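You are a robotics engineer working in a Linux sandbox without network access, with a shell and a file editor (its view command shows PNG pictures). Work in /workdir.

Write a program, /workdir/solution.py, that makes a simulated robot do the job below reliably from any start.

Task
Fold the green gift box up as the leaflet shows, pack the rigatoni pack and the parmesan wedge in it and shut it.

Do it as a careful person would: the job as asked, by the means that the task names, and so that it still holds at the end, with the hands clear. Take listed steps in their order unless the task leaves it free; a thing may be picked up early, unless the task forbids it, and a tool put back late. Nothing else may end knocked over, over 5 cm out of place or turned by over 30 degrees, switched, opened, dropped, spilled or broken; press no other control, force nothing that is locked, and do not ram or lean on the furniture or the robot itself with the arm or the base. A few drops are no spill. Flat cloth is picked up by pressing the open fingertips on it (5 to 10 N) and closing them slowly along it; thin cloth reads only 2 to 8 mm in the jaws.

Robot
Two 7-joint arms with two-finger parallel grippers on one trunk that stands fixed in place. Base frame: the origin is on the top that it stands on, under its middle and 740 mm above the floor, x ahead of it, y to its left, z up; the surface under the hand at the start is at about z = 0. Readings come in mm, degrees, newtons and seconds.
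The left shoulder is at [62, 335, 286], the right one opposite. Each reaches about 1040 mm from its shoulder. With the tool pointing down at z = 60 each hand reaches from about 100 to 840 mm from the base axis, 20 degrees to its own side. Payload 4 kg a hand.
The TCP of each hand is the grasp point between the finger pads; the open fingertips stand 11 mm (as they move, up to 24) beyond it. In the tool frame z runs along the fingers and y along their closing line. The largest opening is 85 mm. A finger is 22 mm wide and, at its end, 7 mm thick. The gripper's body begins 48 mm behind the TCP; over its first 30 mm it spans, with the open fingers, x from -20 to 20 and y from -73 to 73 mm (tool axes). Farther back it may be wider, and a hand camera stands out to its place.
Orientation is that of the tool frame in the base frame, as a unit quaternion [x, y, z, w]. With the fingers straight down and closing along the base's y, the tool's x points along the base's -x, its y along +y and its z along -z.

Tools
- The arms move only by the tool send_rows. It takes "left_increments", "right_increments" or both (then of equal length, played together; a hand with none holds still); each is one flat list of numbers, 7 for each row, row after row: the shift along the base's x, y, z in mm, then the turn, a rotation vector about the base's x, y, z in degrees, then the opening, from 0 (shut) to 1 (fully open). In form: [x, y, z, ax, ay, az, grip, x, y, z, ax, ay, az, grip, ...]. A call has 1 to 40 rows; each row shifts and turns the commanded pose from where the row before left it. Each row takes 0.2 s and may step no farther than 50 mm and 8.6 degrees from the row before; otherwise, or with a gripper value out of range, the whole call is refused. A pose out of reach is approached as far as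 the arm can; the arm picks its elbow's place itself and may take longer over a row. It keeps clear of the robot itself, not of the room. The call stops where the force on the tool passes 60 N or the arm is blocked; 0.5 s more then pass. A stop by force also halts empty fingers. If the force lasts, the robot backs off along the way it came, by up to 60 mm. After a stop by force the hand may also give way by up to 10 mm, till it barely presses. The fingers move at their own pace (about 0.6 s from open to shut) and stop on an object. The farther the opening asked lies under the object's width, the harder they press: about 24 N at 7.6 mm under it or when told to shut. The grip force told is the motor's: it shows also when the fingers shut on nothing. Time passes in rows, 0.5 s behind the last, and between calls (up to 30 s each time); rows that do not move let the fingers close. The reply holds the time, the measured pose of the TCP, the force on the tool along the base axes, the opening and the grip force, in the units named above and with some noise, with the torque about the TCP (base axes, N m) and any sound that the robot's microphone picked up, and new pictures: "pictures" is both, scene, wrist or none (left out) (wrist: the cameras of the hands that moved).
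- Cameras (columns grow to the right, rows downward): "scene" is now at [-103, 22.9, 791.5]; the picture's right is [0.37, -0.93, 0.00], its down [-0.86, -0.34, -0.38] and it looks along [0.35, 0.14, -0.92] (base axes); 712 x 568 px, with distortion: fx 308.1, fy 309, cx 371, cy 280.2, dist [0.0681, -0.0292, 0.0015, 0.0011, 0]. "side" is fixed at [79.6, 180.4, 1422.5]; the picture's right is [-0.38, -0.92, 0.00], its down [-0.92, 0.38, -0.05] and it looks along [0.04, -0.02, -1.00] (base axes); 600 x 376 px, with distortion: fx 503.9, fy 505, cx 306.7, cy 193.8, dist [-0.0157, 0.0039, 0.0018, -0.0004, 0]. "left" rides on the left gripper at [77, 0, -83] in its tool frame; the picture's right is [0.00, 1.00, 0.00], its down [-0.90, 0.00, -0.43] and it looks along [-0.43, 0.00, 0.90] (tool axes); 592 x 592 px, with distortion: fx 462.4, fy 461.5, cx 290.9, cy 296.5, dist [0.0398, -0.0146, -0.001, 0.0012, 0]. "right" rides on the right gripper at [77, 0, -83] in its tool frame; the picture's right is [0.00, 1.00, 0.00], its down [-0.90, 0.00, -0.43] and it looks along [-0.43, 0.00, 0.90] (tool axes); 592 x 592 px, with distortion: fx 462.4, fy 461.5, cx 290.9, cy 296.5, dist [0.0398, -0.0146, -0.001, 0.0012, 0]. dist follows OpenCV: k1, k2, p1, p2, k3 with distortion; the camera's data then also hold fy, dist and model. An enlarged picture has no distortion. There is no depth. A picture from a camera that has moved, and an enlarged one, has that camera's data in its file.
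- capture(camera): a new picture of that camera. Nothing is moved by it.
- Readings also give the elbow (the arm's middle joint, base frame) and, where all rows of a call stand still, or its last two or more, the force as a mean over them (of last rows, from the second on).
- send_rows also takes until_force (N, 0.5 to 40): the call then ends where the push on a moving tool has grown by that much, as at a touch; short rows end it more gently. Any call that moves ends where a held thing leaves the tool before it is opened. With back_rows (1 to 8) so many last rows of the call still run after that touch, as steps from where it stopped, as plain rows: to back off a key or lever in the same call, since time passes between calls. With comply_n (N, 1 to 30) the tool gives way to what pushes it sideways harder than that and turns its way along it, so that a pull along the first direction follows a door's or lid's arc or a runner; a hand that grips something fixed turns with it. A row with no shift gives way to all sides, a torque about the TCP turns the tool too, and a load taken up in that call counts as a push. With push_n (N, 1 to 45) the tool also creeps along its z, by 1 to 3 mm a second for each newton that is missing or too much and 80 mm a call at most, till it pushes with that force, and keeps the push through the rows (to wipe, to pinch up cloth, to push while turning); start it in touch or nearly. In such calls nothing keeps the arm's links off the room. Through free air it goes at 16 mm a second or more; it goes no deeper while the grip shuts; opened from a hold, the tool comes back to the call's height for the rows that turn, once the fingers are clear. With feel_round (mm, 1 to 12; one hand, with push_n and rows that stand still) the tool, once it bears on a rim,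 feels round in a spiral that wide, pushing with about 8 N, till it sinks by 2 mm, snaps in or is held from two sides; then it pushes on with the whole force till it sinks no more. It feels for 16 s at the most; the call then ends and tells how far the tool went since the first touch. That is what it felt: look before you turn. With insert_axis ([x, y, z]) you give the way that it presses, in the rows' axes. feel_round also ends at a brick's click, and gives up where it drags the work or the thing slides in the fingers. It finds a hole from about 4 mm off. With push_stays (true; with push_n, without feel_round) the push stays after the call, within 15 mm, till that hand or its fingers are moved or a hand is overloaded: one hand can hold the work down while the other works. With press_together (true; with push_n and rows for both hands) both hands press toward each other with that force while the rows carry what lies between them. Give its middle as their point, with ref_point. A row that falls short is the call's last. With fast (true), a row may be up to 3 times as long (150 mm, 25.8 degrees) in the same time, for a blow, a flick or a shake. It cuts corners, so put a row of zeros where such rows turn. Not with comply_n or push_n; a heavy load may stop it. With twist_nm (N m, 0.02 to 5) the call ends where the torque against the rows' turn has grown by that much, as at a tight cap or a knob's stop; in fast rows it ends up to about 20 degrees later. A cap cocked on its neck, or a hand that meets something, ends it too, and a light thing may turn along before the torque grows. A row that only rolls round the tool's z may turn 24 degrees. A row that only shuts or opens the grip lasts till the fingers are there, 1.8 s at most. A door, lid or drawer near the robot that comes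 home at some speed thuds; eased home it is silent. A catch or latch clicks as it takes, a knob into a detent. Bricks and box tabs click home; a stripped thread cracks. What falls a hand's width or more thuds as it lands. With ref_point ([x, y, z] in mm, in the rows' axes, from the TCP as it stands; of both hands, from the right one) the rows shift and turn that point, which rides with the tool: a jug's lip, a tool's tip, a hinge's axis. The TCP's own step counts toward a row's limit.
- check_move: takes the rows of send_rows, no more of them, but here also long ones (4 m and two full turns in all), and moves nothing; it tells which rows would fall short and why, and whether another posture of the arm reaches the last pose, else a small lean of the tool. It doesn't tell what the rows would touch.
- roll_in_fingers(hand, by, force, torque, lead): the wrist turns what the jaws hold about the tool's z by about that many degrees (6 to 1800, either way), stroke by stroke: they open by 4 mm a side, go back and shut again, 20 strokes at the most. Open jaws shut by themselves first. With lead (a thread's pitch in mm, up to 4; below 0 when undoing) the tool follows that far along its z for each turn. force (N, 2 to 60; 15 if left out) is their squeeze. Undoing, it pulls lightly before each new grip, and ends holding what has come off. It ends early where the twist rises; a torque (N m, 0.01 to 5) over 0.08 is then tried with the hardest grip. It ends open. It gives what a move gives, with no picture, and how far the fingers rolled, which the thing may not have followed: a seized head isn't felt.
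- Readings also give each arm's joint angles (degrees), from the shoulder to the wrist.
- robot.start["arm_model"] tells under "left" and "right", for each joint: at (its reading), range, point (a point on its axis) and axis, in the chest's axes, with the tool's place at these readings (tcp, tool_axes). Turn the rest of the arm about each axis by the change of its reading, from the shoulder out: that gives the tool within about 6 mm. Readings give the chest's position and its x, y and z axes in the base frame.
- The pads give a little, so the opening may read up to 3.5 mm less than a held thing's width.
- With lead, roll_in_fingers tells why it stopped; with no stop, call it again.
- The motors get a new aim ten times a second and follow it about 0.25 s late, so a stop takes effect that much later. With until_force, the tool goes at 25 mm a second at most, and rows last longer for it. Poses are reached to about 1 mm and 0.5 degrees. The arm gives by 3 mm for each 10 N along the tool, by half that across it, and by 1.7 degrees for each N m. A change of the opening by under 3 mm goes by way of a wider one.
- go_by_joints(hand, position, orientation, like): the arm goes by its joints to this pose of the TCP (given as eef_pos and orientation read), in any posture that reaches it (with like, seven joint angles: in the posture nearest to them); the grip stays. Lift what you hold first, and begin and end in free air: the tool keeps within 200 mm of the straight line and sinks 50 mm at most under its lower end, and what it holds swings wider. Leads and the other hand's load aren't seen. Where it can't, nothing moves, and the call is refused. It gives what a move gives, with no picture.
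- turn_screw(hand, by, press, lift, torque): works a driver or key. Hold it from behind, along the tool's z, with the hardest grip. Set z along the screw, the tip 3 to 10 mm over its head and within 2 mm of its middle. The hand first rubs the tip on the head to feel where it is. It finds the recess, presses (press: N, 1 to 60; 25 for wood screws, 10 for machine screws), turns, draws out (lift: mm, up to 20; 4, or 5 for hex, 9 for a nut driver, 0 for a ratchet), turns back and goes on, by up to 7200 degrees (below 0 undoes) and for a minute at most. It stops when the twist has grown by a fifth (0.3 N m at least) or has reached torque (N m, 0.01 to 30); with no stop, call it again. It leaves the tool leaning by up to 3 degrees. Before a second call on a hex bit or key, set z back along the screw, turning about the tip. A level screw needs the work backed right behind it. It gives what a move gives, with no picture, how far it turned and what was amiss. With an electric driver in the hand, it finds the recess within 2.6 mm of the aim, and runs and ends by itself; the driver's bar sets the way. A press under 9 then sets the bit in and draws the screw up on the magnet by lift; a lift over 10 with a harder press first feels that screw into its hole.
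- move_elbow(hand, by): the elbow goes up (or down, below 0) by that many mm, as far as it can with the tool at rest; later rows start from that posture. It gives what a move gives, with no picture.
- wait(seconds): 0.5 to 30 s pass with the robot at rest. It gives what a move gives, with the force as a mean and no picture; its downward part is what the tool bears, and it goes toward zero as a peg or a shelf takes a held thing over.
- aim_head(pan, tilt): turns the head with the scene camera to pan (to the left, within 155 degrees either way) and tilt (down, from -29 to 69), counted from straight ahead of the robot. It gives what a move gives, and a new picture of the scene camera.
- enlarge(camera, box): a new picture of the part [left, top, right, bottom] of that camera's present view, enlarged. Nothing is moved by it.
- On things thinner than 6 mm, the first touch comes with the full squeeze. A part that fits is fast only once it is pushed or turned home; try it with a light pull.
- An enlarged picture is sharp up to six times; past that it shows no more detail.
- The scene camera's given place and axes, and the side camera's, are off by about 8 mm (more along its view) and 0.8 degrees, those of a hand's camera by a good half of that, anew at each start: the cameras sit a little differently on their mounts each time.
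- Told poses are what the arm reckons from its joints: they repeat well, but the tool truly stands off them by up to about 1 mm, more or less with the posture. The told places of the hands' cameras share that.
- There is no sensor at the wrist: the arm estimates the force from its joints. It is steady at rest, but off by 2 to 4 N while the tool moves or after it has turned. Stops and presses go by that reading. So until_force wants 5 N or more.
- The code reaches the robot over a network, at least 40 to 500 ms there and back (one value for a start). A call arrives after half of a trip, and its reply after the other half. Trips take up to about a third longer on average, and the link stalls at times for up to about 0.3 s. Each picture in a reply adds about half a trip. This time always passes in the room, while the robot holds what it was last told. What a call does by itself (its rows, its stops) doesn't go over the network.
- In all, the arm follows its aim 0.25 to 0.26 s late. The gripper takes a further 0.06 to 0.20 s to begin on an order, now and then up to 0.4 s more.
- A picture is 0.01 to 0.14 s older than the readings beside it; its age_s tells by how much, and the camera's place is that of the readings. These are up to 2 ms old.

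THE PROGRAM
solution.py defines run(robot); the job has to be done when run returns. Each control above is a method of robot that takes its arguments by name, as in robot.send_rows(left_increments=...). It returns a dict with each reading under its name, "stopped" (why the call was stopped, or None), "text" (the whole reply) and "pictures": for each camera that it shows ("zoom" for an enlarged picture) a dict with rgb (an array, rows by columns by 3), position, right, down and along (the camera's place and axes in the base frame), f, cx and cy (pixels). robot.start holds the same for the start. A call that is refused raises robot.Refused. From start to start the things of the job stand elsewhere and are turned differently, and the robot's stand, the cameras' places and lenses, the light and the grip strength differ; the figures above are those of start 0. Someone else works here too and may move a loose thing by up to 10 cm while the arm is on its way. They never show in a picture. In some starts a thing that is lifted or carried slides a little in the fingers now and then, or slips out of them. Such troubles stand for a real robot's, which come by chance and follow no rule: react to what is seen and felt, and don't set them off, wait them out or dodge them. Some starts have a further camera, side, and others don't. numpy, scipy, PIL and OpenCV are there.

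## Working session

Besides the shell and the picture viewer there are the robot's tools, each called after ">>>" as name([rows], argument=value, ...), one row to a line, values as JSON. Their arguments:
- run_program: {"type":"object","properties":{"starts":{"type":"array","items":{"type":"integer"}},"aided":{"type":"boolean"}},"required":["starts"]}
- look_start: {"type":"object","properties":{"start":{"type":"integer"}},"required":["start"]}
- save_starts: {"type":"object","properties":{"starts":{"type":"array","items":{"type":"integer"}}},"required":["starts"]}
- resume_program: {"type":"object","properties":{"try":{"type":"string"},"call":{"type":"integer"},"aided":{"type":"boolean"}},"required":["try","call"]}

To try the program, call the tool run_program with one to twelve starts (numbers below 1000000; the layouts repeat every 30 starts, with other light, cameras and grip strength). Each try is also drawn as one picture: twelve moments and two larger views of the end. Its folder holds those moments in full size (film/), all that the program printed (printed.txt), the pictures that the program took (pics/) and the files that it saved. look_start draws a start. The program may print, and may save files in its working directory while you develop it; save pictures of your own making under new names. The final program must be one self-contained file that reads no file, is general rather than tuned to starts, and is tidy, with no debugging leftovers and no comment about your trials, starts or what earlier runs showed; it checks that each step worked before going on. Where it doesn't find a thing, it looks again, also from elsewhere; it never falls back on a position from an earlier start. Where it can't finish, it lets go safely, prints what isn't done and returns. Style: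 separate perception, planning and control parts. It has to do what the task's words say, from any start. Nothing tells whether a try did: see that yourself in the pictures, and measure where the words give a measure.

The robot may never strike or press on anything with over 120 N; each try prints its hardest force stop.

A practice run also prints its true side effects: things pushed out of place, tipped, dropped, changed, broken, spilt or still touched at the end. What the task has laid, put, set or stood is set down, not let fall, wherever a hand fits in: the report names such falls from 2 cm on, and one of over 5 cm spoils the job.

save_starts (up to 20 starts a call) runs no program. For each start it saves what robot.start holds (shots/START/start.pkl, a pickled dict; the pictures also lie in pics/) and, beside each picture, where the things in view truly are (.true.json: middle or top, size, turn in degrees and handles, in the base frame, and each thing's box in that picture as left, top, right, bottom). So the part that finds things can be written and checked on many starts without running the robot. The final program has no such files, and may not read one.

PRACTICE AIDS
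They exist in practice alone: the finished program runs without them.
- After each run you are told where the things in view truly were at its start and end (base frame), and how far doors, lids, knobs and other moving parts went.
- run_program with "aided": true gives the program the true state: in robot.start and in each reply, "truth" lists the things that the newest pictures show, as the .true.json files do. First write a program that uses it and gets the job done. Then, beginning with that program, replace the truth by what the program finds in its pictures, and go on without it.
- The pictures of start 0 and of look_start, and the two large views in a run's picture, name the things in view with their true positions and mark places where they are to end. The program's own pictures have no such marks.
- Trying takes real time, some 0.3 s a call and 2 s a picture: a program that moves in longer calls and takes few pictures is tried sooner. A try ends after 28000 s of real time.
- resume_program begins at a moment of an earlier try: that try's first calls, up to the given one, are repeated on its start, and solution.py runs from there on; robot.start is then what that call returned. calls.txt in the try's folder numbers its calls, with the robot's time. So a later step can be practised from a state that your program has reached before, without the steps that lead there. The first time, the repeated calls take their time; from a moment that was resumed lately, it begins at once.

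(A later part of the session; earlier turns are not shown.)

```bash
cd /workdir; wc -l src/*.py; cat dev/mk.sh
```

```text
  188 src/control.py
   23 src/head.py
  350 src/job.py
  133 src/model.py
  224 src/plan.py
  332 src/sight.py
  453 src/steps.py
 1703 total
#!/bin/bash
# usage: dev/mk.sh [run:stage ...] <<E (run code) E
cd /workdir; python3 - "$@" > /tmp/states.py <<'P'
import sys,pickle
S={}
for a in sys.argv[1:]:
    r,i=a.split(':'); d=pickle.load(open(f'runs/{r}/state{int(i):02d}.pkl','rb'))
    d['errors']={k:[float(x) for x in v] for k,v in d['errors'].items()}; d['foot']=d['foot'] and float(d['foot'])
    if d['box']: d['box']=(*map(float,d['box'][:3]),{k:float(v) for k,v in d['box'][3].items()})
    S[r,int(i)]=d
print('STATES =',S)
P
cat src/head.py src/control.py src/model.py src/sight.py src/plan.py src/steps.py src/job.py dev/truth.py /tmp/states.py - > solution.py; python3 -c "import ast;ast.parse(open('solution.py').read())"
```

```bash
cd /workdir; cat src/head.py src/control.py src/model.py
```

```text
"""Folds the green gift box as its leaflet shows, packs the rigatoni and the parmesan and shuts it."""
import re
from collections import namedtuple
from contextlib import suppress
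from itertools import product

import cv2
import numpy as np
from scipy.ndimage import map_coordinates
from scipy.optimize import least_squares
from scipy.spatial.transform import Rotation


def wrapped(degrees):
    return (degrees + 180.0) % 360.0 - 180.0


def sind(degrees):
    return np.sin(np.radians(degrees))


def cosd(degrees):
    return np.cos(np.radians(degrees))
# ---------------------------------------------------------------------------------------------
# Control: hand poses, rows, touch
# ---------------------------------------------------------------------------------------------
# A hand pose is the vector [x, y, z, lean_x, lean_y, facing, gap]: the middle between the ends of
# the fingers, the degrees by which the wrist leans toward +x and +y, the heading of the hand's
# camera (counted on without wrapping, so that the wrist never turns through its stop) and the
# opening in mm.
LEFT, RIGHT = 1, -1
HAND = {LEFT: "left", RIGHT: "right"}
FULL_GAP = 85.0
HALF_PAD = 11.0
WRIST_TO_TIP = 333.0


class Trouble(Exception):
    """A step that did not work out."""


def shoulder(side):
    return np.array([62.0, side * 335.0, 286.0])


def finger_reach(gap):
    """How far the ends of the fingers stand beyond the TCP."""
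    return np.sqrt(57.15 ** 2 - (gap / 2 - 5.3) ** 2) - 33.2


def tool_axes(pose):
    lean = Rotation.from_rotvec([-pose[4], pose[3], 0.0], degrees=True)
    return (lean * Rotation.from_euler("z", pose[5], degrees=True)).as_matrix() @ np.diag([1.0, -1.0, -1.0])


def tcp_of(pose):
    return pose[:3] - tool_axes(pose)[:, 2] * finger_reach(pose[6])


def hand_pose(x, y, z, lean_x=0.0, lean_y=0.0, facing=0.0, gap=0.0):
    return np.array([x, y, z, lean_x, lean_y, facing, gap], float)


def shifted(pose, x=0.0, y=0.0, z=0.0):
    return pose + hand_pose(x, y, z)


def at_height(pose, z):
    return shifted(pose, z=z - pose[2])


def with_gap(pose, gap):
    return np.append(pose[:6], gap)


def withdrawn(pose, by):
    """The pose drawn back along the fingers."""
    return shifted(pose, *(-by * tool_axes(pose)[:, 2]))


def opened(pose, gap):
    """The pose with another opening and the wrist where it was."""
    return withdrawn(with_gap(pose, gap), finger_reach(pose[6]) - finger_reach(gap))


def wrist_of(pose):
    return withdrawn(pose, WRIST_TO_TIP)[:3]


def azimuth(side, pose):
    """The heading from the shoulder to the wrist. The last joint stands at its difference to the facing."""
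    x, y = (wrist_of(pose) - shoulder(side))[:2]
    return np.degrees(np.arctan2(y, x))


def posture(side, pose):
    """About the joint angles for an upright hand at this pose, with the elbow up."""
    heading = azimuth(side, pose)
    return [-side * heading, 8.0, 0.0, 127.0, 0.0, 45.0, side * (heading - pose[5])]


class Hands:
    """Moves both hands along lists of poses and keeps track of what they were last told."""

    def __init__(self, robot):
        self.robot = robot
        self.reply = robot.start
        self.clicks = 0
        self.aim = {side: self.measured(side, self._facing_by_joints(side)) for side in HAND}

    def _facing_by_joints(self, side):
        x, y = self.read(side, "eef_pos")[:2] - shoulder(side)[:2]
        return np.degrees(np.arctan2(y, x)) - side * self.read(side, "joint angles")[6]

    def read(self, side, name):
        return np.array(self.reply[f"{HAND[side]}_{name}"], float)

    def force(self, side):
        return self.read(side, "contact_force")

    def width(self, side):
        return float(self.read(side, "grip_width"))

    def astray(self, side, like=None):
        """Whether the arm has left the posture with the elbow up and the wrist unwound, or the one given."""
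        return np.abs(self.read(side, "joint angles") - (like or posture(side, self.aim[side])))[[2, 4, 6]].max() > 20.0

    def give(self, side):
        """How far the fingers stand off their aim, which tells what pushes on them."""
        return (self.measured(side) - self.aim[side])[:3]

    def measured(self, side, facing_near=None):
        axes = Rotation.from_quat(self.read(side, "orientation")).as_matrix()
        gap = float(np.clip(self.read(side, "grip_width"), 0.0, FULL_GAP))
        back = -axes[:, 2]
        lean = back[:2] / max(np.hypot(*back[:2]), 1e-9) * np.degrees(np.arccos(np.clip(back[2], -1, 1)))
        camera = Rotation.from_rotvec([lean[1], -lean[0], 0.0], degrees=True).apply(axes[:, 0])
        near = self.aim[side][5] if facing_near is None else facing_near
        facing = near + wrapped(np.degrees(np.arctan2(camera[1], camera[0])) - near)
        return hand_pose(*(self.read(side, "eef_pos") + axes[:, 2] * finger_reach(gap)), *lean, facing, gap)

    def move(self, paths, step=45.0, turn=8.0, carrying=False, **options):
        """Plays the paths {side: pose or list of poses} together, pose by pose."""
        todo = self._subdivided(paths, step, turn)
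        while len(next(iter(todo.values()))):
            rows = {f"{HAND[side]}_increments": self._rows([self.aim[side], *line[:40]]) for side, line in todo.items()}
            self.reply = self.robot.send_rows(**rows, **options)
            lines = self.reply["text"].splitlines()
            self.clicks += sum(line.count("click") for line in lines if line.startswith("heard"))
            self.aim |= {side: line[:40][-1] for side, line in todo.items()}
            stop = self.reply["stopped"]
            if not stop:
                todo = {side: line[40:] for side, line in todo.items()}
                self._check_reach(lines, todo)
                continue
            aims = {side: [aim] for side, aim in self.aim.items()}
            self.aim = {side: with_gap(self.measured(side), aim[6]) for side, aim in self.aim.items()}
            if carrying or "left the tool" not in stop:
                raise Trouble(stop)
            row = int(re.search(r"row (\d+)", stop).group(1))
            todo = self._subdivided(aims | {side: line[row - 1:] for side, line in todo.items()}, step, turn)

    def _check_reach(self, lines, sides):
        for line in lines:
            if "out of reach" in line:
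                self.aim |= {side: with_gap(self.measured(side), self.aim[side][6]) for side in sides}
                raise Trouble(line)

    def _subdivided(self, paths, step, turn):
        """The paths from the present aim on, with one pose for each row."""
        paths = {side: np.atleast_2d(path) for side, path in paths.items()}
        lines = {side: [self.aim[side]] for side in paths}
        for i in range(max(len(path) for path in paths.values())):
            legs = {side: (lines[side][-1], path[min(i, len(path) - 1)]) for side, path in paths.items()}
            count = max(self._rows_needed(a, b, step, turn) for a, b in legs.values())
            for side, (a, b) in legs.items():
                lines[side] += [a + (b - a) * k / count for k in range(1, count + 1)]
        return {side: line[1:] for side, line in lines.items()}

    @staticmethod
    def _rows_needed(a, b, step, turn):
        angle = np.hypot(*(b - a)[3:5]) + abs(b[5] - a[5])
        way = np.linalg.norm((b - a)[:3]) + 0.42 * np.hypot(*(b - a)[3:5]) + 0.2 * abs(b[6] - a[6])
        return max(1, int(np.ceil(way / step - 1e-6)), int(np.ceil(angle / turn - 1e-6)))

    @staticmethod
    def _rows(poses):
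        rows = []
        for a, b in zip(poses, poses[1:]):
            turn = Rotation.from_matrix(tool_axes(b) @ tool_axes(a).T).as_rotvec(degrees=True)
            rows += [*(tcp_of(b) - tcp_of(a)), *turn, np.clip(b[6] / FULL_GAP, 0.0, 1.0)]
        return [round(float(value), 4) for value in rows]

    def wait(self, seconds):
        self.reply = self.robot.wait(seconds=float(seconds))

    def go_by_joints(self, side, pose, like=None):
        """Goes through free air to the pose, into a posture with the elbow up and the wrist unwound, or `like` another."""
        pose, like = with_gap(pose, self.aim[side][6]), like or posture(side, pose)
        for _ in range(3):
            self.reply = self.robot.go_by_joints(hand=HAND[side], position=tcp_of(pose).tolist(), like=like,
                                                 orientation=Rotation.from_matrix(tool_axes(pose)).as_quat().tolist())
            self.aim[side] = pose
            if self.reply["stopped"]:
                self.aim = {side: with_gap(self.measured(side, self._facing_by_joints(side)), self.aim[side][6]) for side in HAND}
                raise Trouble(self.reply["stopped"])
            if not self.astray(side, like):
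                return
            log('   ASTRAY', side, self.read(side, "joint angles"), np.array(like))  # dev


# ---------------------------------------------------------------------------------------------
# The box: panels, creases and where they stand
# ---------------------------------------------------------------------------------------------
# Box frame: the origin lies under the middle of the floor, u points to the lid, v to the left.
CARD = 3.0
HALF_DEPTH, HALF_WIDTH = 54.2, 88.2
WALL, LID, TUCK = 63.0, 104.6, 57.5
LID_HINGE = HALF_DEPTH + WALL
TUCK_HINGE = LID_HINGE + LID
EAR_HINGE, EAR = 85.0, 49.5
WING_HINGE, WING = 77.0, 55.0
STRIP = 6.8
INNER_HINGE = HALF_WIDTH + WALL + STRIP
STRIP_MIDDLE = INNER_HINGE - STRIP / 2
INNER = 63.0


def _creases():
    """{panel: (parent, a point on its crease, the way the flat panel points from there)}"""
    creases = {"front": ("floor", (-HALF_DEPTH, 0.0), (-1.0, 0.0)),
               "back": ("floor", (HALF_DEPTH, 0.0), (1.0, 0.0)),
               "lid": ("back", (LID_HINGE, 0.0), (1.0, 0.0)),
               "tuck": ("lid", (TUCK_HINGE, 0.0), (1.0, 0.0))}
    for side, name in HAND.items():
        for panel, parent, v in (("front ear", "front", EAR_HINGE), ("back ear", "back", EAR_HINGE),
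                                 ("wing", "lid", WING_HINGE), ("outer", "floor", HALF_WIDTH),
                                 ("strip", f"{name} outer", HALF_WIDTH + WALL),
                                 ("inner", f"{name} strip", INNER_HINGE)):
            creases[f"{name} {panel}"] = (parent, (0.0, side * v), (0.0, float(side)))
    return creases


def _outlines():
    """{panel: corners of the flat panel}"""
    def both_sides(half):
        return half + [(u, -v) for u, v in reversed(half)]

    end = TUCK_HINGE + TUCK
    outlines = {"floor": both_sides([(-HALF_DEPTH, HALF_WIDTH), (HALF_DEPTH, HALF_WIDTH)]),
                "front": both_sides([(-LID_HINGE, EAR_HINGE), (-HALF_DEPTH, EAR_HINGE)]),
                "back": both_sides([(HALF_DEPTH, EAR_HINGE), (LID_HINGE, EAR_HINGE)]),
                "lid": both_sides([(LID_HINGE, WING_HINGE), (TUCK_HINGE, WING_HINGE)]),
                "tuck": both_sides([(TUCK_HINGE, 73.0)] + [(end - 20 + 20 * sind(a), 53 + 20 * cosd(a))
                                                          for a in (0, 30, 60, 90)])}
    ear = [(58.8, EAR_HINGE), (62.2, 135.0), (100.8, 135.0), (115.0, 109.5), (116.3, EAR_HINGE)]
    halves = {"back ear": ear, "front ear": [(-u, v) for u, v in ear],
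              "wing": [(120.5, WING_HINGE), (122.0, 85.0), (126.0, 95.0), (132.5, 104.0), (141.5, 114.0),
                       (152.5, 123.0), (166.5, 132.0), (197.8, 132.0), (217.2, WING_HINGE)],
              "outer": [(-56.5, HALF_WIDTH), (-56.5, HALF_WIDTH + WALL), (56.5, HALF_WIDTH + WALL), (56.5, HALF_WIDTH)],
              "strip": [(-56.5, HALF_WIDTH + WALL), (-52.5, INNER_HINGE), (52.5, INNER_HINGE), (56.5, HALF_WIDTH + WALL)],
              "inner": [(-52.3, INNER_HINGE), (-49.3, INNER_HINGE + INNER), (49.3, INNER_HINGE + INNER),
                        (52.3, INNER_HINGE)]}
    for side, name in HAND.items():
        outlines.update({f"{name} {panel}": [(u, side * v) for u, v in half] for panel, half in halves.items()})
    return {panel: np.array(corners) for panel, corners in outlines.items()}


CREASES = _creases()
OUTLINES = _outlines()


def children(panel):
    return [name for name, (parent, _, _) in CREASES.items() if parent == panel]


def both(panel, angle):
    return {f"{name} {panel}": angle for name in HAND.values()}


class Frame:
    """A place and a heading on the table."""

    def __init__(self, x, y, yaw):
        self.x, self.y, self.yaw = float(x), float(y), float(yaw)
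        self.turn = np.array([[cosd(yaw), -sind(yaw)], [sind(yaw), cosd(yaw)]])

    def placed(self, points):
        return np.asarray(points) @ self.turn.T + [self.x, self.y]

    def local(self, points):
        return (np.asarray(points) - [self.x, self.y]) @ self.turn

    def distance(self, other):
        return np.hypot(self.x - other.x, self.y - other.y)

    def pose(self, u, v, z, lean_u=0.0, lean_v=0.0, facing=0.0, gap=0.0):
        """A hand pose given in this frame."""
        return hand_pose(*self.placed([u, v]), z, *(self.turn @ [lean_u, lean_v]), facing + self.yaw, gap)


class Box(Frame):
    """Where the box stands and how far each crease is folded, in degrees."""

    def __init__(self, x, y, yaw, folds=None):
        super().__init__(x, y, yaw)
        self.folds = {panel: 0.0 for panel in CREASES} | (folds or {})

    def moved_to(self, x, y, yaw):
        return Box(x, y, yaw, self.folds)

    def folded(self, folds):
        return Box(self.x, self.y, self.yaw, self.folds | folds)

    def frames(self):
        """{panel: 4 x 4 matrix from the flat blank's coordinates to the base frame}"""
        floor = np.eye(4)
        floor[:2, :2], floor[:2, 3] = self.turn, (self.x, self.y)
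        frames = {"floor": floor}
        for panel, (parent, point, way) in CREASES.items():
            turn = np.eye(4)
            turn[:3, :3] = cv2.Rodrigues(np.array([way[1], -way[0], 0.0]) * np.radians(self.folds[panel]))[0]
            pivot = np.array([*point, CARD / 2])
            turn[:3, 3] = pivot - turn[:3, :3] @ pivot
            frames[panel] = frames[parent] @ turn
        return frames

    def spot(self, panel, u, v, z=CARD / 2):
        """Where a point of the flat blank is now, in the box frame."""
        return (self.moved_to(0.0, 0.0, 0.0).frames()[panel] @ [u, v, z, 1.0])[:3]


# What goes into the box, in the order of packing: its outline round its centre of area, whether it is
# pale, the height of the finger ends when they grip it, the least and the most that the grip then
# reads, and the height and opening at which the fingers let go of it between the walls.
Food = namedtuple("Food", "name outline pale grip_height widths packed_height packed_gap")
FOODS = (Food("rigatoni pack", ((-54, -26), (54, -26), (54, 26), (-54, 26)), False, 7.0, (44.0, 58.0), 23.0, 60.0),
         Food("parmesan wedge", ((-39, -24), (59, -5), (59, 5), (-39, 24)), True, 4.0, (22.0, 48.0), 27.0, 54.0))
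FOOD_MIDDLE = 10.0

# The leaflet stands behind the work and leans back; its lowest pictures seem to lie so far behind its foot.
LEAFLET_LEAN, LEAFLET_MARGIN = 27.0, 22.0
```

```bash
cd /workdir; cat src/sight.py
```

```text
# ---------------------------------------------------------------------------------------------
# Perception: what the pictures show
# ---------------------------------------------------------------------------------------------
class View:
    """One picture. `errors` holds for each camera how it sits off its told pose: [turn (deg), shift (mm)]."""

    def __init__(self, camera, picture, errors):
        self.camera, self.errors = camera, errors
        self.told_position = np.array(picture["position"], float)
        self.told_axes = np.array([picture["right"], picture["down"], picture["along"]], float)
        self.mount = np.eye(3) if camera == "scene" else self.told_axes
        self.focal = np.array([picture["f"], picture.get("fy", picture["f"])])
        self.centre = np.array([picture["cx"], picture["cy"]])
        self.distortion = picture.get("dist", np.zeros(5))
        rgb = cv2.GaussianBlur(picture["rgb"].astype(np.float32), (0, 0), 0.8)
        darkest = rgb.min(axis=2)
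        white = np.median(rgb[darkest >= np.percentile(darkest, 80)], axis=0)
        red, green, blue = np.moveaxis(rgb / white, 2, 0)
        self.size = red.shape
        self.tint = green - red
        self.green = (np.minimum(green - red, green - 0.9 * blue) / (green + 0.02) > 0.17).astype(np.float32)
        self.yellow = ((red - blue > 0.16 * red + 0.015) & (red > green) & (red - green < 0.44 * (red - blue))).astype(np.float32)
        self.pale = self.yellow * (red - blue < 0.325 * red)
        self.brown = cv2.dilate(np.clip((red - green) / 0.06, 0.0, 1.0), np.ones((3, 3)))

    @property
    def position(self):
        return self.told_position + self.errors[self.camera][3:] @ self.mount

    def project(self, points):
        """Pixels (column, row) of points of the base frame."""
        turn = cv2.Rodrigues(np.radians(self.errors[self.camera][:3] @ self.mount))[0]
        local = (points - self.position) @ turn @ self.told_axes.T
        x, y = np.moveaxis(np.clip(local[..., :2] / np.maximum(local[..., 2:], 1.0), -1.6, 1.6), -1, 0)
        k1, k2, p1, p2, k3 = self.distortion
        r2 = np.minimum(x * x + y * y, 2.6)
        radial = 1 + r2 * (k1 + r2 * (k2 + r2 * k3))
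        bent = np.stack([x * radial + 2 * p1 * x * y + p2 * (r2 + 2 * x * x),
                         y * radial + p1 * (r2 + 2 * y * y) + 2 * p2 * x * y], axis=-1)
        return bent * self.focal + self.centre

    def pixels_per_mm(self, points):
        return self.focal[0] / np.maximum((points - self.position) @ self.told_axes[2], 1.0)

    def shows(self, pixels):
        return ((pixels > 2) & (pixels < np.array(self.size[::-1]) - 3)).all(axis=-1)

    @staticmethod
    def sample(image, pixels):
        return map_coordinates(image, [pixels[..., 1], pixels[..., 0]], order=1)

    def face_height(self, frame):
        """Which face of a panel is turned toward the camera."""
        return CARD if (self.position - frame[:3, 3]) @ frame[:3, 2] > CARD / 2 else 0.0

    def faces(self, box):
        """{panel: corners of the face that is turned toward the camera}"""
        return {panel: placed(frame, OUTLINES[panel], self.face_height(frame)) for panel, frame in box.frames().items()}

    def silhouette(self, box):
        return filled(self.size, [self.project(face) for face in self.faces(box).values()])


class Plan:
    """A level grid of points round (x, y), for pictures as seen from straight above."""

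    def __init__(self, x, y, half_x, half_y, step, z=0.0):
        self.corner, self.step = np.array([x - half_x, y - half_y]), step
        xs, ys = np.arange(0.0, 2 * half_x + 1e-6, step), np.arange(0.0, 2 * half_y + 1e-6, step)
        self.points = np.stack(np.broadcast_arrays(xs[None, :] + x - half_x, ys[:, None] + y - half_y, z), axis=-1)

    def of(self, view, image):
        return view.sample(image, view.project(self.points))

    def place(self, cells):
        return self.corner + self.step * np.asarray(cells, float)


def placed(frame, flat_points, z):
    return flat_points @ frame[:3, :2].T + frame[:3, 2] * z + frame[:3, 3]


def filled(size, polygons):
    mask = np.zeros(size, np.float32)
    for polygon in polygons:
        cv2.fillPoly(mask, [np.round(polygon * 8).astype(np.int32)], 1.0, shift=3)
    return mask


def _edge_samples(spacing=5.0):
    """{panel: (points along its outline, their outward normals)}"""
    samples = {}
    for panel, corners in OUTLINES.items():
        sense = np.sign(cv2.contourArea(corners.astype(np.float32), oriented=True))
        points, normals = [], []
        for a, b in zip(corners, np.roll(corners, -1, axis=0)):
            length = np.linalg.norm(b - a)
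            count = max(1, int((length - 4.0) / spacing))
            points += [a + (b - a) * (0.5 + (k - (count - 1) / 2) * spacing / length) for k in range(count)]
            normals += [sense * np.array([b[1] - a[1], a[0] - b[0]]) / length] * count
        samples[panel] = np.array(points), np.array(normals)
    return samples


def _cut_samples():
    """{panel: points along those of its edges that are cut, not creased}"""
    samples = {}
    for panel, (parent, _, _) in CREASES.items():
        points, normals = EDGE_SAMPLES[panel]
        neighbours = [OUTLINES[name].astype(np.float32) for name in (parent, *children(panel))]
        samples[panel] = points[[all(cv2.pointPolygonTest(outline, tuple(probe), False) < 0 for outline in neighbours)
                                 for probe in points + normals]]
    return samples


EDGE_SAMPLES = _edge_samples()
CUT_SAMPLES = _cut_samples()


class Outline:
    """Where one view shows green end, looked for within `reach` mm of the outline that `box` would have."""

    def __init__(self, view, box, reach):
        self.view = view
        frames = box.frames()
        self.heights = {panel: view.face_height(frame) for panel, frame in frames.items()}
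        points = self._points(frames, 0.0, 0.0)
        pixels, scale = view.project(points), view.pixels_per_mm(points)
        along = view.project(self._points(frames, 0.0, 1.0)) - pixels
        normals = along[:, ::-1] * [1, -1] / np.maximum(np.linalg.norm(along, axis=1, keepdims=True), 1e-6)
        width = ((view.project(self._points(frames, 1.0, 0.0)) - pixels) * normals).sum(axis=1) / scale
        normals *= (np.sign(width) * scale)[:, None]
        body = view.silhouette(box)
        bare = view.sample(body, pixels + 3.0 * normals) + view.sample(body, pixels + 7.0 * normals) == 0
        expected = bare & (np.abs(width) > 0.2) & view.shows(pixels + 4.0 * normals) & view.shows(pixels - 4.0 * normals)

        offsets = np.arange(-reach - 3.0, reach + 3.01, 0.25)
        lines = pixels[expected, None] + offsets[:, None] * normals[expected, None]
        tint, green = view.sample(view.tint, lines), view.sample(view.green, lines)
        fall = (tint[:, 8:-16] - tint[:, 16:-8]) * (green[:, :-24] > 0.5) * (green[:, 24:] < 0.5) * view.shows(lines[:, 24:])
        fall = np.maximum(fall, 0.0)
        best = (fall * (1.0 - 0.5 * np.abs(offsets[12:-12]) / reach)).argmax(axis=1)
        weights = fall * (np.abs(np.arange(fall.shape[1]) - best[:, None]) <= 4)
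        found = fall.max(axis=1) > 0.02
        offset = (weights @ offsets[12:-12])[found] / weights.sum(axis=1)[found]

        self.expected = int(expected.sum())
        self.chosen = np.flatnonzero(expected)[found]
        self.seen = pixels[self.chosen] + offset[:, None] * normals[self.chosen]
        self.normals = normals[self.chosen] / scale[self.chosen, None] ** 2

    def _points(self, frames, out, along):
        return np.vstack([placed(frames[panel], points + out * normals + along * normals[:, ::-1] * [1, -1], self.heights[panel])
                          for panel, (points, normals) in EDGE_SAMPLES.items()])

    def misses(self, frames):
        """How many mm the outline of the panels in these frames lies outside of the one seen."""
        pixels = self.view.project(self._points(frames, 0.0, 0.0)[self.chosen])
        return ((pixels - self.seen) * self.normals).sum(axis=1)


def search_box(view, guess, yaws):
    """Where, turned by one of `yaws`, a box folded like `guess` covers most of the green."""
    step, half = 4.0, 300.0
    plan = Plan(250.0, 0.0, 350.0 + half, 420.0 + half, step)
    green = plan.of(view, view.green - 0.25).astype(np.float32)
    eye, cells = view.position, int(2 * half / step) + 1
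    results = []
    for yaw in yaws:
        shadows = [eye[:2] + (face - eye)[:, :2] * eye[2] / (eye[2] - face[:, 2:])
                   for face in view.faces(guess.moved_to(guess.x, guess.y, yaw)).values()]
        shape = filled((cells, cells), [(shadow - [guess.x, guess.y] + half) / step for shadow in shadows])
        rim = cv2.dilate(shape, np.ones((9, 9))) - shape
        _, score, _, cell = cv2.minMaxLoc(cv2.matchTemplate(green, shape - rim, cv2.TM_CCORR))
        results.append((score, *(plan.place(cell) + half), yaw))
    return guess.moved_to(*max(results)[1:])


def fit_box(views, box, reaches, creases=(), cameras=()):
    """Fits the box's place, the given creases and the given cameras' errors to the outlines seen.
    Returns the box and the share of its outline that was seen where it should be."""
    errors = views[0].errors
    start = np.hstack([box.x, box.y, box.yaw, *(box.folds[crease] for crease in creases), *(errors[name] for name in cameras)])
    prior = np.hstack([start[:3 + len(creases)], np.zeros(6 * len(cameras))])
    spread = np.hstack([50.0, 50.0, 20.0, [10.0] * len(creases), [0.6, 0.6, 0.6, 6.0, 6.0, 6.0] * len(cameras)])

    def applied(values):
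        errors.update(zip(cameras, values[3 + len(creases):].reshape(-1, 6).copy()))
        return box.moved_to(*values[:3]).folded(dict(zip(creases, values[3:])))

    def misses(values):
        frames = applied(values).frames()
        return np.hstack([outline.misses(frames) for outline in outlines])

    def residuals(values):
        miss = misses(values) / (reach / 4)
        return np.hstack([miss / (1 + miss ** 2) ** 0.25, (values - prior) / spread])

    values = start
    for reach in reaches:
        outlines = [Outline(view, applied(values), reach) for view in views]
        values = least_squares(residuals, values, x_scale=spread, xtol=1e-5, ftol=1e-4, max_nfev=15).x
    share = (np.abs(misses(values)) < 0.6 * reaches[-1]).sum() / max(1, sum(outline.expected for outline in outlines))
    return applied(values), share


def scan_rims(view, box, ranges):
    """The card's cut edges are brown. Tries all folds in `ranges` {crease: angles} and returns the box whose
    edges lie best on brown, and the share of them that does."""
    panels = set(ranges).union(*(children(crease) for crease in ranges if crease == "lid"))

    def share(candidate):
        frames = candidate.frames()
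        points = np.vstack([placed(frames[panel], CUT_SAMPLES[panel], CARD / 2) for panel in panels])
        return view.sample(view.brown, view.project(points)).mean()

    best = max((box.folded(dict(zip(ranges, angles))) for angles in product(*ranges.values())), key=share)
    return best, share(best)


def scan_folds(view, box, ranges):
    """Tries all folds in `ranges` {crease: angles} and returns the box that covers most green and least else."""
    green = view.green - 0.5
    return max((box.folded(dict(zip(ranges, angles))) for angles in product(*ranges.values())),
               key=lambda candidate: (view.silhouette(candidate) * green).sum())


def food_in_box(view, food, box):
    """Whether a good patch of the food's colour shows between the walls."""
    u, v = np.meshgrid(np.arange(-40.0, 46.0), np.arange(-72.0, 73.0))
    points = np.dstack([box.placed(np.dstack([u, v])), np.full(u.shape, food.packed_height + FOOD_MIDDLE)])
    colour = view.pale if food.pale else view.yellow - view.pale
    return view.sample(colour, view.project(points)).sum() > 1200.0


def find_food(view, food, plan):
    """The yellow patch that is most like the food: (how well the shapes agree, from 0 to 1, its frame)."""
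    yellow = cv2.morphologyEx((plan.of(view, view.yellow) > 0.5).astype(np.uint8), cv2.MORPH_CLOSE, np.ones((3, 3)))
    pale = plan.of(view, view.pale)
    best = 0.0, None
    for contour in cv2.findContours(yellow, cv2.RETR_EXTERNAL, cv2.CHAIN_APPROX_SIMPLE)[0]:
        hull = plan.place(cv2.convexHull(contour)[:, 0]).astype(np.float32)
        moments = cv2.moments(hull)
        if not 1000.0 < moments["m00"] < 9000.0:
            continue
        patch = filled(yellow.shape, [contour[:, 0]]) * yellow > 0
        if (pale[patch].mean() > 0.5) != food.pale:
            continue
        axis = np.degrees(np.arctan2(2 * moments["mu11"], moments["mu20"] - moments["mu02"])) / 2
        for yaw in (axis, axis + 180.0):
            frame = Frame(moments["m10"] / moments["m00"], moments["m01"] / moments["m00"], yaw)
            outline = frame.placed(food.outline).astype(np.float32)
            common = cv2.intersectConvexConvex(hull, outline)[0]
            match = common / (moments["m00"] + cv2.contourArea(outline) - common)
            if match > best[0]:
                best = match, frame
    return best


def leaflet_foot(view, box):
    """The least x of the leaflet's foot, told from the green of its lowest pictures."""
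    plan = Plan(450.0, 0.0, 150.0, 450.0, 2.0)
    prints = view.green * (cv2.dilate(view.silhouette(box), np.ones((11, 11))) == 0)
    cells = cv2.morphologyEx((plan.of(view, prints) > 0.5).astype(np.uint8), cv2.MORPH_OPEN, np.ones((5, 5))) > 0
    return plan.points[cells][:, 0].min() - LEAFLET_MARGIN if cells.any() else None


class Eyes:
    """Takes pictures and tells from them where the things are."""

    def __init__(self, robot):
        self.robot = robot
        self.errors = {camera: np.zeros(6) for camera in ("scene", *HAND.values())}
        self.reaches = (20.0, 12.0, 8.0)
        self.head = View("scene", robot.aim_head(pan=0.0, tilt=66.0)["pictures"]["scene"], self.errors)

    def view(self, camera):
        return View(camera, self.robot.capture(camera=camera)["pictures"][camera], self.errors)

    def close_up(self, *boxes):
        pixels = self.head.project(np.vstack([face for box in boxes for face in self.head.faces(box).values()]))
        corners = np.clip([pixels.min(axis=0) - 14.0, pixels.max(axis=0) + 14.0], 0.0, self.head.size[::-1])
        return View("scene", self.robot.enlarge(camera="scene", box=corners.ravel().tolist())["pictures"]["zoom"], self.errors)

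    def box(self, guesses, creases=()):
        """The box that fits best, from these guesses on, and its close-up: where it is expected, or else wherever it is now."""
        for search in (False, True):
            if search:
                whole = self.view("scene")
                guesses = [search_box(whole, guess, guess.yaw + np.arange(-44.0, 45.0, 4.0)) for guess in guesses]
            view = self.close_up(*guesses)
            box, share = max((fit_box([view], guess, self.reaches, creases) for guess in guesses), key=lambda fit: fit[1])
            if share > 0.45:
                return box, view
        raise Trouble("the box is not to be seen")

    def lid(self, box, camera):
        """The box with its back wall, lid and tuck flap as a camera beside it shows them."""
        view = self.view(camera)
        guess = scan_folds(view, box.folded({"back": 87.0}), {"lid": np.arange(-42.0, 97.0, 5.0), "tuck": np.arange(-90.0, 121.0, 15.0)})
        seen, share = fit_box([view], guess, self.reaches, ("back", "lid", "tuck"))
        if share < 0.3:
            raise Trouble("the lid is not to be seen")
        return box.folded(seen.folds | {"lid": min(seen.folds["lid"], 180.0 - seen.folds["back"])})

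    def calibrate(self, box, views):
        """Finds how the cameras sit on their mounts from their views of the flat blank."""
        before = dict(self.errors)
        box, share = fit_box([self.close_up(box), *views], box, (20.0, 12.0, 6.0, 3.0, 2.0), cameras=list(self.errors))
        if share < 0.5:
            self.errors.update(before)
            raise Trouble("the cameras do not agree on the blank")
        self.reaches = (12.0, 6.0, 3.0, 2.5)
        return box

    def leaflet_foot(self, box):
        foot = leaflet_foot(self.view("scene"), box)
        if foot is None:
            raise Trouble("the leaflet is not to be seen")
        return foot

    def food(self, food, cameras, near=None):
        """Where the food lies on the table, by the first of the cameras that shows it well; None if none shows it."""
        plan = Plan(near.x, near.y, 200.0, 200.0, 1.0, FOOD_MIDDLE) if near else Plan(280.0, 0.0, 350.0, 650.0, 2.0, FOOD_MIDDLE)
        best = 0.4, None
        for camera in cameras:
            best = max(best, find_food(self.view(camera), food, plan), key=lambda found: found[0])
            if best[0] > 0.72:
                break
        return best[1]
```

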